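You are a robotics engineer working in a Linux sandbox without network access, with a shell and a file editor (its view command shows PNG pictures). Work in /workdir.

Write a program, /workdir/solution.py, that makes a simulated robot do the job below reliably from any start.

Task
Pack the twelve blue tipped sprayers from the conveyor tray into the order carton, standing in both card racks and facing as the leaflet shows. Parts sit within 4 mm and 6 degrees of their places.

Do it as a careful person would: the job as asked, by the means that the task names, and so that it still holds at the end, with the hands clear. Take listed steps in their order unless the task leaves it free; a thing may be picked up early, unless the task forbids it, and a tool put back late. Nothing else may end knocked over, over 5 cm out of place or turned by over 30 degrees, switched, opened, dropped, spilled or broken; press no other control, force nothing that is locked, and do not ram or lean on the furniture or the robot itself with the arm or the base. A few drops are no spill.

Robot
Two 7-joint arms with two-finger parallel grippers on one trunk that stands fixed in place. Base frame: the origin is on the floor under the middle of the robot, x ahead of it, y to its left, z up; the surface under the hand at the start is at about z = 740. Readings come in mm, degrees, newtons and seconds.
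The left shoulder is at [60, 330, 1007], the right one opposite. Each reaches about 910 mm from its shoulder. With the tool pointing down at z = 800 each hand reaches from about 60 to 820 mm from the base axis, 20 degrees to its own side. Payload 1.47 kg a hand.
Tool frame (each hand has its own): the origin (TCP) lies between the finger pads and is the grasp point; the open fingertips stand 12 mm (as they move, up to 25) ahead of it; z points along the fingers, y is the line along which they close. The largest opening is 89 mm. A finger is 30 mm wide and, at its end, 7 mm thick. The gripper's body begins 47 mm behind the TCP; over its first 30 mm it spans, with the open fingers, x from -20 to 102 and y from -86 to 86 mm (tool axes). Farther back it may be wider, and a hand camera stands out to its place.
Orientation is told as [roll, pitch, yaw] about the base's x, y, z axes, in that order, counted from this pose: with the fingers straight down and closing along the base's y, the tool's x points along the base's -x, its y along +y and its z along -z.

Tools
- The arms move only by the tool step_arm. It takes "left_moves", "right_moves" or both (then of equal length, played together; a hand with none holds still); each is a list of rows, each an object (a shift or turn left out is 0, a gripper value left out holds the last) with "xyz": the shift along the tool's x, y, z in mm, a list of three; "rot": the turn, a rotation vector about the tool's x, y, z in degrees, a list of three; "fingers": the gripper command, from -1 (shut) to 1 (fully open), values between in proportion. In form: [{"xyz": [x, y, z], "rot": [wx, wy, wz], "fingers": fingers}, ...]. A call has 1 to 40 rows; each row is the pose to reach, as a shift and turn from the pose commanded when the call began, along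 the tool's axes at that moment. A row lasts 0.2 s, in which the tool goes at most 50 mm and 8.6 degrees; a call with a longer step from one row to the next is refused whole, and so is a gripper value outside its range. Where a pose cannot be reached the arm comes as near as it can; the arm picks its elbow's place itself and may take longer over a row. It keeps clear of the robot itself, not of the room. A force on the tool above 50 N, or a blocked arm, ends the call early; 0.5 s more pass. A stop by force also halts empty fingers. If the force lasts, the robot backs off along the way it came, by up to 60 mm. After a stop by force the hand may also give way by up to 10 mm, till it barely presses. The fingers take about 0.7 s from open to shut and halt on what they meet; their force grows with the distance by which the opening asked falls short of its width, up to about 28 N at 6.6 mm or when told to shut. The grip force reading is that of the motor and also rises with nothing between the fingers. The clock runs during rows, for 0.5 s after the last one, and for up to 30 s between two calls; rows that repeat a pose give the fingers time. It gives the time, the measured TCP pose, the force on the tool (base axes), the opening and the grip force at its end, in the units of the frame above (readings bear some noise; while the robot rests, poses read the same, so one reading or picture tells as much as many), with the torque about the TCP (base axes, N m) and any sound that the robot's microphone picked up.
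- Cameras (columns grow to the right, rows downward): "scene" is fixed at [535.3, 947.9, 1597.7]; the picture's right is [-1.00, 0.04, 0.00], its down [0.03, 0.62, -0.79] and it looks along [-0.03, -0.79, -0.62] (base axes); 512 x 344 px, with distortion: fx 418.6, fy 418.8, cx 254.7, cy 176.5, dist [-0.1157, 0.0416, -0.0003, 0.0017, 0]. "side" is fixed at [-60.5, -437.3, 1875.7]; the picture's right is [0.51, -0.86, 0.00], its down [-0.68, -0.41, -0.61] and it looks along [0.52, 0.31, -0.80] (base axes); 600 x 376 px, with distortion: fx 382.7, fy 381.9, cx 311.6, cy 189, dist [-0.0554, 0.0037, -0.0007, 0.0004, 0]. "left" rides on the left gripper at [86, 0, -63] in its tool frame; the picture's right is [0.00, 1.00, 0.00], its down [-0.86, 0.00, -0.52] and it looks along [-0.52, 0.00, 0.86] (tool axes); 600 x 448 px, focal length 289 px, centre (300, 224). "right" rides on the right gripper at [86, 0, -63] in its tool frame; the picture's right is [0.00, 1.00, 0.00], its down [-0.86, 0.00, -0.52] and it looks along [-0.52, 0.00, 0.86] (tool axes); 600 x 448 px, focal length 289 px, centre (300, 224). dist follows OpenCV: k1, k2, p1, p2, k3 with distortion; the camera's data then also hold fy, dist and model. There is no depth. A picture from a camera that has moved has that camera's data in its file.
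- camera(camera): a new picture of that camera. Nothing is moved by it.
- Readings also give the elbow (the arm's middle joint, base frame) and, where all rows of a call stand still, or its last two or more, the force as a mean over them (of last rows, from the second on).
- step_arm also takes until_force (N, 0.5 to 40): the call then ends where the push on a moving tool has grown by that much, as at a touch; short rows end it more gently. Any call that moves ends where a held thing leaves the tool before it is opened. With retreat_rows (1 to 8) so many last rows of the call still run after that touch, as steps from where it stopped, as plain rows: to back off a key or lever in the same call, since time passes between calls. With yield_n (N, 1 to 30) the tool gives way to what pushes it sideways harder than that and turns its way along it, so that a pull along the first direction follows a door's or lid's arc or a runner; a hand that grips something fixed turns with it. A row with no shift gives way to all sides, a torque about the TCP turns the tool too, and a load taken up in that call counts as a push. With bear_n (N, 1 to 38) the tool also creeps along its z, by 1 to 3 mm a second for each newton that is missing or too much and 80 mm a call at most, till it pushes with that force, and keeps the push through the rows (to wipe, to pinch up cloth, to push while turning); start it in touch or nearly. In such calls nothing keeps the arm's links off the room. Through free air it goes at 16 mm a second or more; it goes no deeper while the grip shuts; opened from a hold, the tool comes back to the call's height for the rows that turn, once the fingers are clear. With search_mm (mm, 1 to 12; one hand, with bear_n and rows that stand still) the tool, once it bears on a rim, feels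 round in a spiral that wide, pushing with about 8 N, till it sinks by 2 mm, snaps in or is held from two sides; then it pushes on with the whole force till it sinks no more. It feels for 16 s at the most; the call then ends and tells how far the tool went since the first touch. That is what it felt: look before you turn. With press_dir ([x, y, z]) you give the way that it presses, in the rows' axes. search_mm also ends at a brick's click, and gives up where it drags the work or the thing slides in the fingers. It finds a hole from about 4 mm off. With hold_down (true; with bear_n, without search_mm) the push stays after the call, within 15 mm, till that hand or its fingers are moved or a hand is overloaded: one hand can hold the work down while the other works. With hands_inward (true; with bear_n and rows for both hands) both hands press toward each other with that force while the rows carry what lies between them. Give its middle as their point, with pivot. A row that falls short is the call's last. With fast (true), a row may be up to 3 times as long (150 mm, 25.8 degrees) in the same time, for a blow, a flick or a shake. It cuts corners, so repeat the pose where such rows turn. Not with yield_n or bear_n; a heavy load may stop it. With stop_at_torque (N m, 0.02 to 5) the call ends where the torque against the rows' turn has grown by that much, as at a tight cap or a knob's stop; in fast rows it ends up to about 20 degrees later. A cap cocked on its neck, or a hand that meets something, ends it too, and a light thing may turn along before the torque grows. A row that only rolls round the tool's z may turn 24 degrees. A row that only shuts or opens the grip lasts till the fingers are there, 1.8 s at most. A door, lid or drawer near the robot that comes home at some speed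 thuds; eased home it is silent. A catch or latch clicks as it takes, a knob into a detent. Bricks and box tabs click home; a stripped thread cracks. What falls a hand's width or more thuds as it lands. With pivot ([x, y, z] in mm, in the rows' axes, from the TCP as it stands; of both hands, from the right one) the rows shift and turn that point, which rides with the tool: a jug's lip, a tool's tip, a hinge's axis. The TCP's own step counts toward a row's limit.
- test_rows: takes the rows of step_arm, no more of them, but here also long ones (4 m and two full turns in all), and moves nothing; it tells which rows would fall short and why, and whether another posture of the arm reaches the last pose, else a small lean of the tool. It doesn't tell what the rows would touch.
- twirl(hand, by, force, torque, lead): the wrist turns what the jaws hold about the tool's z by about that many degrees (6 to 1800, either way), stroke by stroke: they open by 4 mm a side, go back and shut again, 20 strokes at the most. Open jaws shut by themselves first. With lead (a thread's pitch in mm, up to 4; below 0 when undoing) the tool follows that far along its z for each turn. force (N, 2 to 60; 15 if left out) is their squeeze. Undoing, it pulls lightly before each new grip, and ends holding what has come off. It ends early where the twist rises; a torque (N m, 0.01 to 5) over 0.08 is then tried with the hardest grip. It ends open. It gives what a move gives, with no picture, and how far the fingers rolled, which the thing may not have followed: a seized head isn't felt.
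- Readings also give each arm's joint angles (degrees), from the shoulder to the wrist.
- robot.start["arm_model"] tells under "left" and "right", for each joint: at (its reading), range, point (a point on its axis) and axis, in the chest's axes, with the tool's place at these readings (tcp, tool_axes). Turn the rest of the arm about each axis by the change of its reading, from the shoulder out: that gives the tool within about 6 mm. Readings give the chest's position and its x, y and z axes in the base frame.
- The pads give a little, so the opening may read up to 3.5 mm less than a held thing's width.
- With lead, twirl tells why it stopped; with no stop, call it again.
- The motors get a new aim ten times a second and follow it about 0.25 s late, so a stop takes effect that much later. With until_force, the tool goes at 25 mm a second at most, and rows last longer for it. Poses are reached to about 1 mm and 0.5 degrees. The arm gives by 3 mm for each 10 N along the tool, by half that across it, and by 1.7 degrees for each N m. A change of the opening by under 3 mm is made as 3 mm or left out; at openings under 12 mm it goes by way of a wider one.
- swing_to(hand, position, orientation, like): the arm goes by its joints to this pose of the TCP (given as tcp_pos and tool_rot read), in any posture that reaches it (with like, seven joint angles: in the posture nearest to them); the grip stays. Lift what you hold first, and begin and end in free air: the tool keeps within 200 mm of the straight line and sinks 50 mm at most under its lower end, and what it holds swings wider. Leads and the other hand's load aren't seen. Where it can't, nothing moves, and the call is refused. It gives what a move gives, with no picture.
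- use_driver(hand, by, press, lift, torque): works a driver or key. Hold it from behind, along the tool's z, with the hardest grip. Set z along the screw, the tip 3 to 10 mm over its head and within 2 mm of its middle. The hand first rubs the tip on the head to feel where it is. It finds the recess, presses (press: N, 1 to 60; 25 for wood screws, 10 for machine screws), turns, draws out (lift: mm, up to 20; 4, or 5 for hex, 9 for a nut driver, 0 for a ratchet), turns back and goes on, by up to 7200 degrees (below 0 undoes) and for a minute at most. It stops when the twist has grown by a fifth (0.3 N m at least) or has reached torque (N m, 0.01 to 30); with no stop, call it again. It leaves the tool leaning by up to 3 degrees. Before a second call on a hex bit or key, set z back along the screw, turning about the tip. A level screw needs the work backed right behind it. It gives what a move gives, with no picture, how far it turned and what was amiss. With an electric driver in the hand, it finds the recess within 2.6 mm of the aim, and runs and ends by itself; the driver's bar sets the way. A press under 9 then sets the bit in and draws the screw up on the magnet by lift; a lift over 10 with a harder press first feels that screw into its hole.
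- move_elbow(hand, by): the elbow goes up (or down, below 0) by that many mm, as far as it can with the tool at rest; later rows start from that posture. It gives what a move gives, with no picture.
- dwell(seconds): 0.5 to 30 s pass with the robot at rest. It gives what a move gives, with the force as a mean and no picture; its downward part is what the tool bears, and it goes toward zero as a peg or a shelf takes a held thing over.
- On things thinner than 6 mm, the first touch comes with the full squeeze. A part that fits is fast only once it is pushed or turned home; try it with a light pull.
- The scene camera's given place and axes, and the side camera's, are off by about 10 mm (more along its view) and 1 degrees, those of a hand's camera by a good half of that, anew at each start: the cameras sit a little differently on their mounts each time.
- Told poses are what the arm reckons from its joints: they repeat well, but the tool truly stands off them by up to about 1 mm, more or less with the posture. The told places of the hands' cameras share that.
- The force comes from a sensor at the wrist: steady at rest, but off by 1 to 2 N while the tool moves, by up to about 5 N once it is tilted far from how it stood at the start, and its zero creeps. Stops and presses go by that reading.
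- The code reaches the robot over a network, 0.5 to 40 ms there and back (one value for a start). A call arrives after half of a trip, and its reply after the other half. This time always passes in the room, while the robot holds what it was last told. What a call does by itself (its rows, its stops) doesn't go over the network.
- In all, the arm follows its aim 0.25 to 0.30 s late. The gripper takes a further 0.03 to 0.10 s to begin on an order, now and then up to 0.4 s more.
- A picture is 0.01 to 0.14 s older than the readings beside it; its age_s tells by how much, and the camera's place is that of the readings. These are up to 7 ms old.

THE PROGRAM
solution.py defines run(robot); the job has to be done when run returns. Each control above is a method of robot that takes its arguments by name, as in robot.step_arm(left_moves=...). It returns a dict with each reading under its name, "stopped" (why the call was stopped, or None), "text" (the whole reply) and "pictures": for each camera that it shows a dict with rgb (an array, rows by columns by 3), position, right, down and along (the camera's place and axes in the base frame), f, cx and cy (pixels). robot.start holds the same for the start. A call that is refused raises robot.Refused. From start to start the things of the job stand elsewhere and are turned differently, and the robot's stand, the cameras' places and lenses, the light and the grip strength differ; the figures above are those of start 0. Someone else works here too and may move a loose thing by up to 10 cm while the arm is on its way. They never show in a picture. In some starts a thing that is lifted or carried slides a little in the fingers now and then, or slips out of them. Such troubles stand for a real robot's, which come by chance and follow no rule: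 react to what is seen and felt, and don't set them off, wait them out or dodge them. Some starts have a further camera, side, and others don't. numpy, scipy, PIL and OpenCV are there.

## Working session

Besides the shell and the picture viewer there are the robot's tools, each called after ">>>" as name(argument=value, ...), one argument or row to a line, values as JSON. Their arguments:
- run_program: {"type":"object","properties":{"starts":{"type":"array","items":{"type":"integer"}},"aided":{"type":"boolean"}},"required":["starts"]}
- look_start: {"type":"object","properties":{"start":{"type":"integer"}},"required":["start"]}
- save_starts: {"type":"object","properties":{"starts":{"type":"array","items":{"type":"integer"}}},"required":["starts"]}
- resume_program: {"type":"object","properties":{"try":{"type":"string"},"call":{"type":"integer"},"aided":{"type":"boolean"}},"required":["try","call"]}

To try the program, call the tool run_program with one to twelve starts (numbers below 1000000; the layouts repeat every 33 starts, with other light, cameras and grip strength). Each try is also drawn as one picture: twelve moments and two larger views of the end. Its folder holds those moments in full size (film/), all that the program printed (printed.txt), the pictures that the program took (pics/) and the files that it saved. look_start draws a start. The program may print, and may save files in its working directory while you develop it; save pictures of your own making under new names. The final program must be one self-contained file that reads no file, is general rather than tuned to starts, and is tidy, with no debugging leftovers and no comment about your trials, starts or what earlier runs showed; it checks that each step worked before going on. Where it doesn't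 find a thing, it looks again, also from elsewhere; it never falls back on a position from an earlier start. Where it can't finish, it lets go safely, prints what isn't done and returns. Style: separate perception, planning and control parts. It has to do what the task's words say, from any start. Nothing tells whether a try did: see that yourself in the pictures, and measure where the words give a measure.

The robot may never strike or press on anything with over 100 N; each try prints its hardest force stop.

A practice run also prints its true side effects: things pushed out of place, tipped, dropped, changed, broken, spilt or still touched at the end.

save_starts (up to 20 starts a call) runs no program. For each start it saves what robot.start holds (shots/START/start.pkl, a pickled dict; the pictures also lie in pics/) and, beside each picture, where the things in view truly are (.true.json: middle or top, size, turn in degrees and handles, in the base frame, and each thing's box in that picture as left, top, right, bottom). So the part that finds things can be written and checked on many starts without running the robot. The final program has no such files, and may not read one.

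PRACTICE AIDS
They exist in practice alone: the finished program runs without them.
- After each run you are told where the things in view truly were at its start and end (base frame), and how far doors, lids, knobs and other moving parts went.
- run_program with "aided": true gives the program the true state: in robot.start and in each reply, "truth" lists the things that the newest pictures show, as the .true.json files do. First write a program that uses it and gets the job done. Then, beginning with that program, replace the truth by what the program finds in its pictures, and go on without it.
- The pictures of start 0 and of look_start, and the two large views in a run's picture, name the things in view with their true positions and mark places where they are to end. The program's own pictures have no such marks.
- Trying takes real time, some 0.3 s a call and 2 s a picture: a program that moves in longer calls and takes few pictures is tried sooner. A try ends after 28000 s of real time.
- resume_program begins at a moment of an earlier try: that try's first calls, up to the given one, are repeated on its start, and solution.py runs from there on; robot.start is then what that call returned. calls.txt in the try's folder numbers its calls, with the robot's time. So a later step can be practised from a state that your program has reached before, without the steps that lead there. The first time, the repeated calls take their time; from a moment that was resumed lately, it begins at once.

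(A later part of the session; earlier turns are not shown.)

View /tmp/m.png

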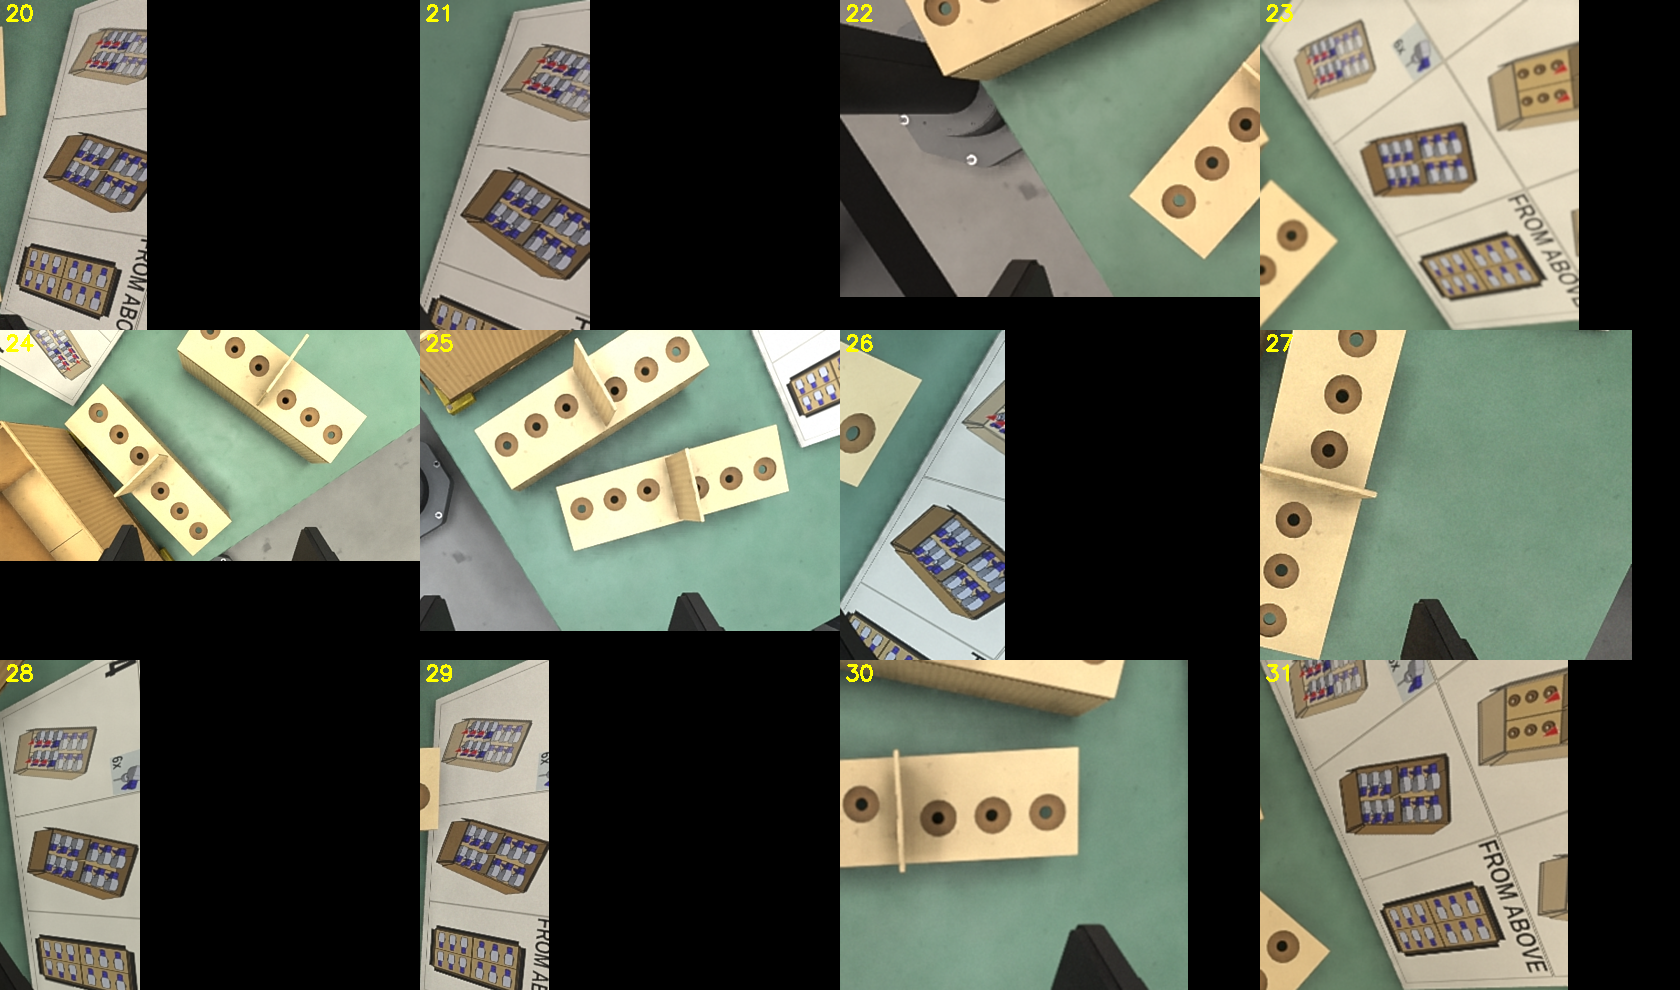

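```bash
cd /workdir && cmp solution.py solution_035.py && echo same && wc -l solution.py && grep -nE "open\(|pickle|truth|np\.load|imread|imwrite" solution.py | head; ls runs | tail -15; ls runs/035_start31; cat runs/035_start31/printed.txt | head -60
```

```text
same
1808 solution.py
034_start82
034_start84
034_start85
035_start20
035_start21
035_start22
035_start23
035_start24
035_start25
035_start26
035_start27
035_start28
035_start29
035_start30
035_start31
calls.txt
film
film.png
pics
printed.txt
solution.py
Trouble: something slipped out of the right hand
Both racks and all twelve sprayers are packed.
```

View /workdir/runs/035_start31/film.png

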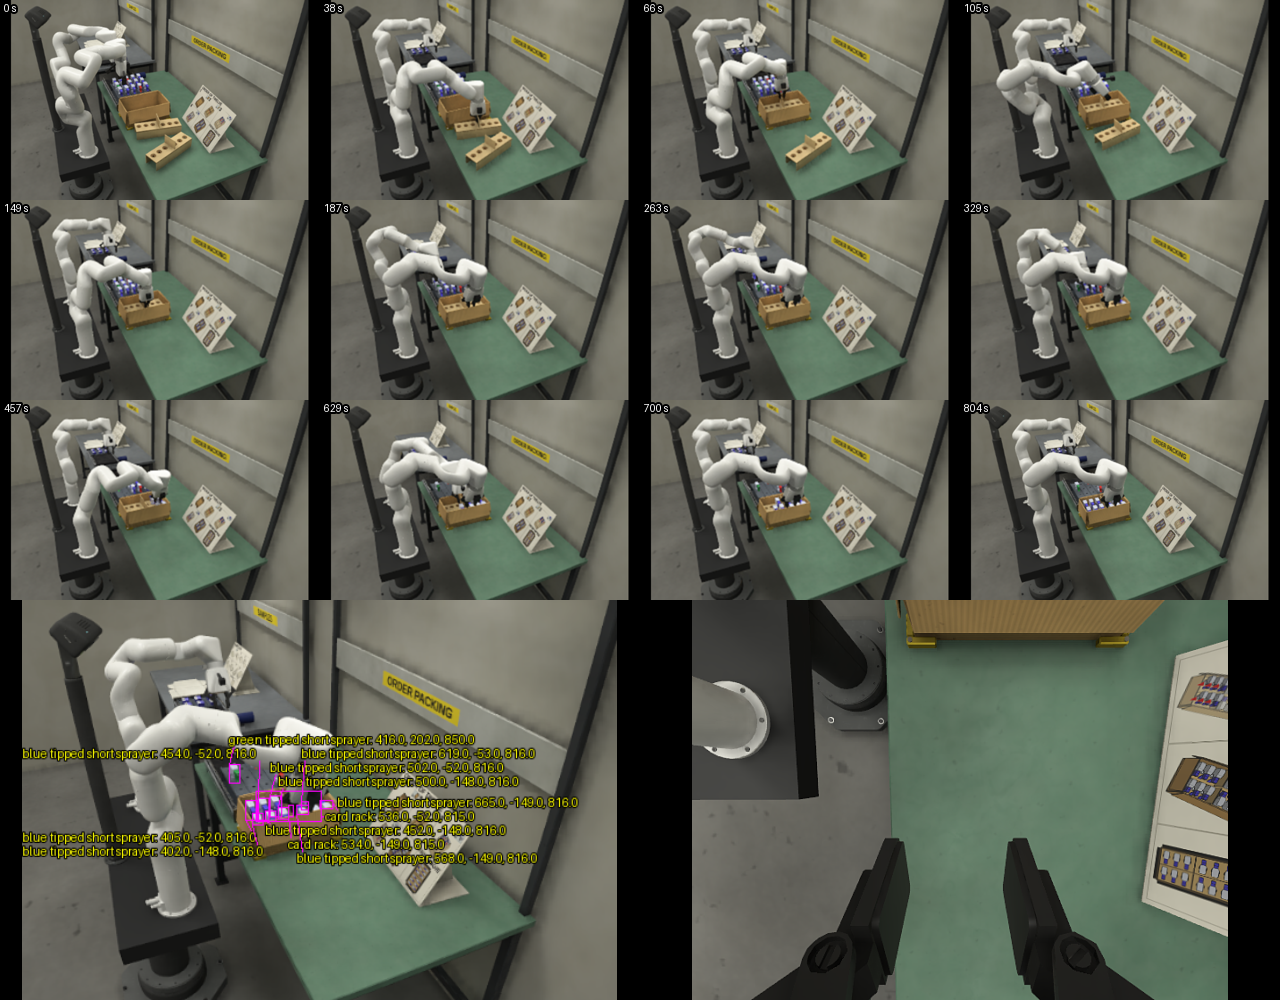

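>>> run_program(
  starts=[32],
  aided=false,
)

```text
start 32: the program ran to its end; ended at 804 s after 502 calls; force stops 0; side effects: none; picture: runs/036_start32/film.png
truly, at the start (base frame, mm): card rack middle [588.0, -388.0, 809.0], turned 82.0 degrees; blue tipped short sprayer middle [464.0, 239.0, 850.0], turned -94.0 degrees; blue tipped short sprayer middle [520.0, 239.0, 850.0], turned -87.0 degrees; blue tipped short sprayer middle [630.0, 239.0, 850.0], turned -91.0 degrees; blue tipped short sprayer middle [684.0, 239.0, 850.0], turned -93.0 degrees; blue tipped short sprayer middle [520.0, 152.0, 850.0], turned -88.0 degrees; blue tipped short sprayer middle [575.0, 152.0, 850.0], turned -90.0 degrees; card rack middle [579.0, -591.0, 809.0], turned -60.0 degrees; blue tipped short sprayer middle [630.0, 152.0, 850.0], turned -92.0 degrees; blue tipped short sprayer middle [684.0, 152.0, 850.0], turned -94.0 degrees; blue tipped short sprayer middle [465.0, 65.0, 850.0], turned -87.0 degrees; blue tipped short sprayer middle [520.0, 65.0, 850.0], turned -89.0 degrees; blue tipped short sprayer middle [575.0, 65.0, 850.0], turned -91.0 degrees; blue tipped short sprayer middle [686.0, 65.0, 850.0], turned -86.0 degrees; order carton near flap middle [412.0, -150.0, 837.0], turned to 172.0 degrees (shut -90.0, open 172.0); green tipped short sprayer middle [465.0, 152.0, 850.0], turned -86.0 degrees
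truly, at the end (base frame, mm): card rack middle [586.0, -101.0, 815.0], turned 90.0 degrees; blue tipped short sprayer middle [717.0, -198.0, 816.0], turned 91.0 degrees; blue tipped short sprayer middle [619.0, -101.0, 816.0], turned 91.0 degrees; blue tipped short sprayer middle [503.0, -197.0, 816.0], turned -89.0 degrees; blue tipped short sprayer middle [454.0, -102.0, 816.0], turned -89.0 degrees; blue tipped short sprayer middle [669.0, -198.0, 816.0], turned 91.0 degrees; blue tipped short sprayer middle [552.0, -198.0, 816.0], turned -90.0 degrees; card rack middle [586.0, -198.0, 815.0], turned -90.0 degrees; blue tipped short sprayer middle [552.0, -101.0, 816.0], turned -89.0 degrees; blue tipped short sprayer middle [456.0, -199.0, 816.0], turned -89.0 degrees; blue tipped short sprayer middle [717.0, -101.0, 816.0], turned 90.0 degrees; blue tipped short sprayer middle [668.0, -101.0, 816.0], turned 90.0 degrees; blue tipped short sprayer middle [619.0, -198.0, 816.0], turned 91.0 degrees; blue tipped short sprayer middle [504.0, -101.0, 816.0], turned -90.0 degrees; red tipped short sprayer middle [575.0, 239.0, 850.0], turned -89.0 degrees; green tipped short sprayer middle [465.0, 152.0, 850.0], turned -86.0 degrees
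truly, parts that move: order carton near flap turns from -90 (shut) to 172 (open) degrees: 172 at the start, 172 to 172.1 on the way, 172.1 at the end; order carton right flap turns from -90 (shut) to 172 (open) degrees: 172 at the start, 172 to 172.1 on the way, 172.1 at the end; order carton left flap turns from -90 (shut) to 172 (open) degrees: 172 at the start, 172 to 172.1 on the way, 172.1 at the end; order carton far flap turns from -90 (shut) to 172 (open) degrees: 172 at the start, 172 to 172.1 on the way, 172.1 at the end
Both racks and all twelve sprayers are packed.
```

View /workdir/runs/036_start32/film.png

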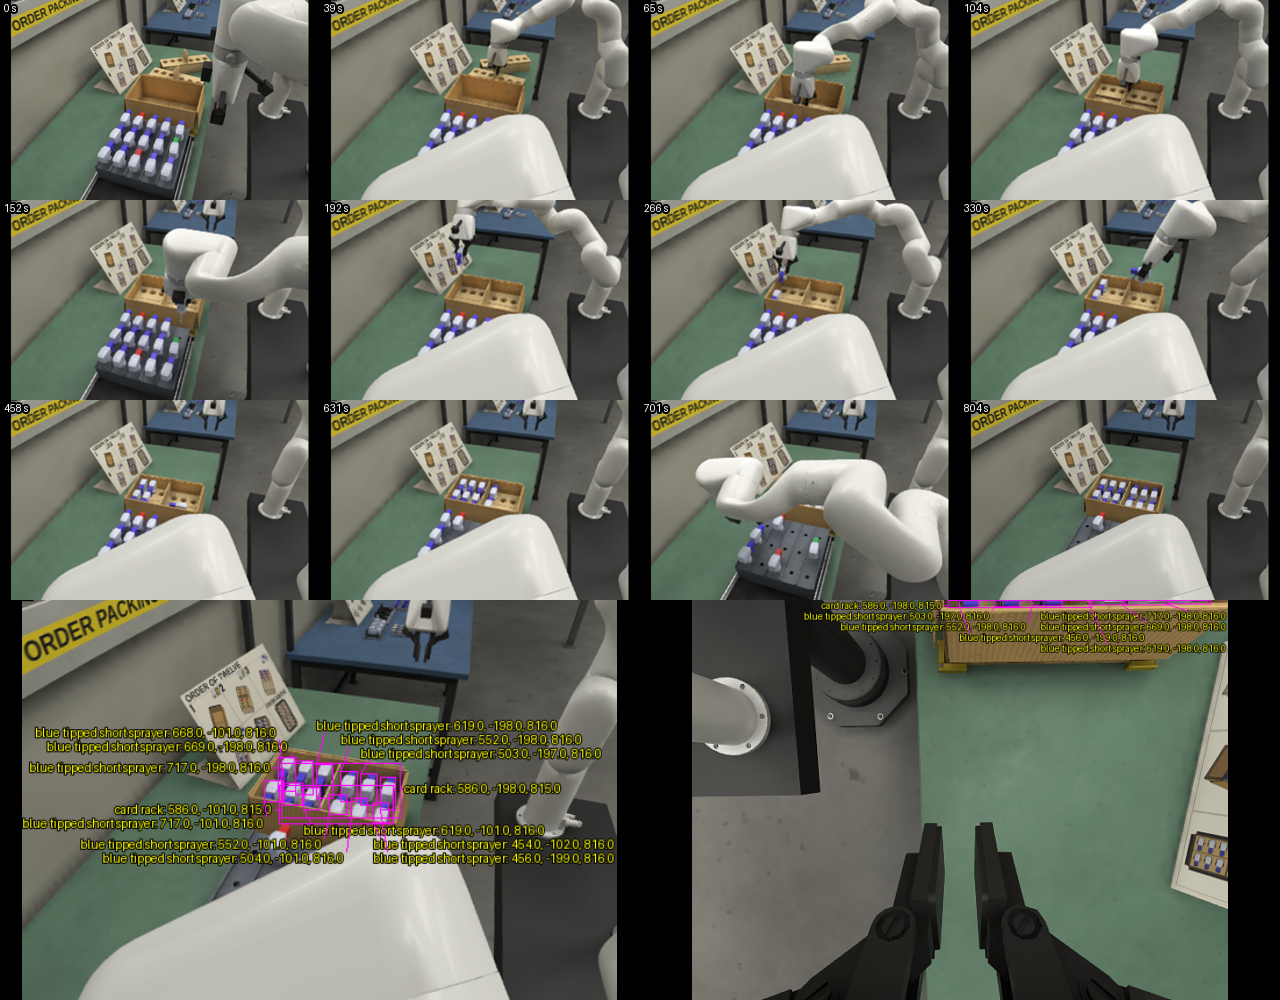

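```bash
cd /workdir && cmp solution.py runs/036_start32/solution.py && echo same; cat runs/036_start32/printed.txt; python -m py_compile solution.py && echo compiles
```

```text
same
Both racks and all twelve sprayers are packed.
compiles
```

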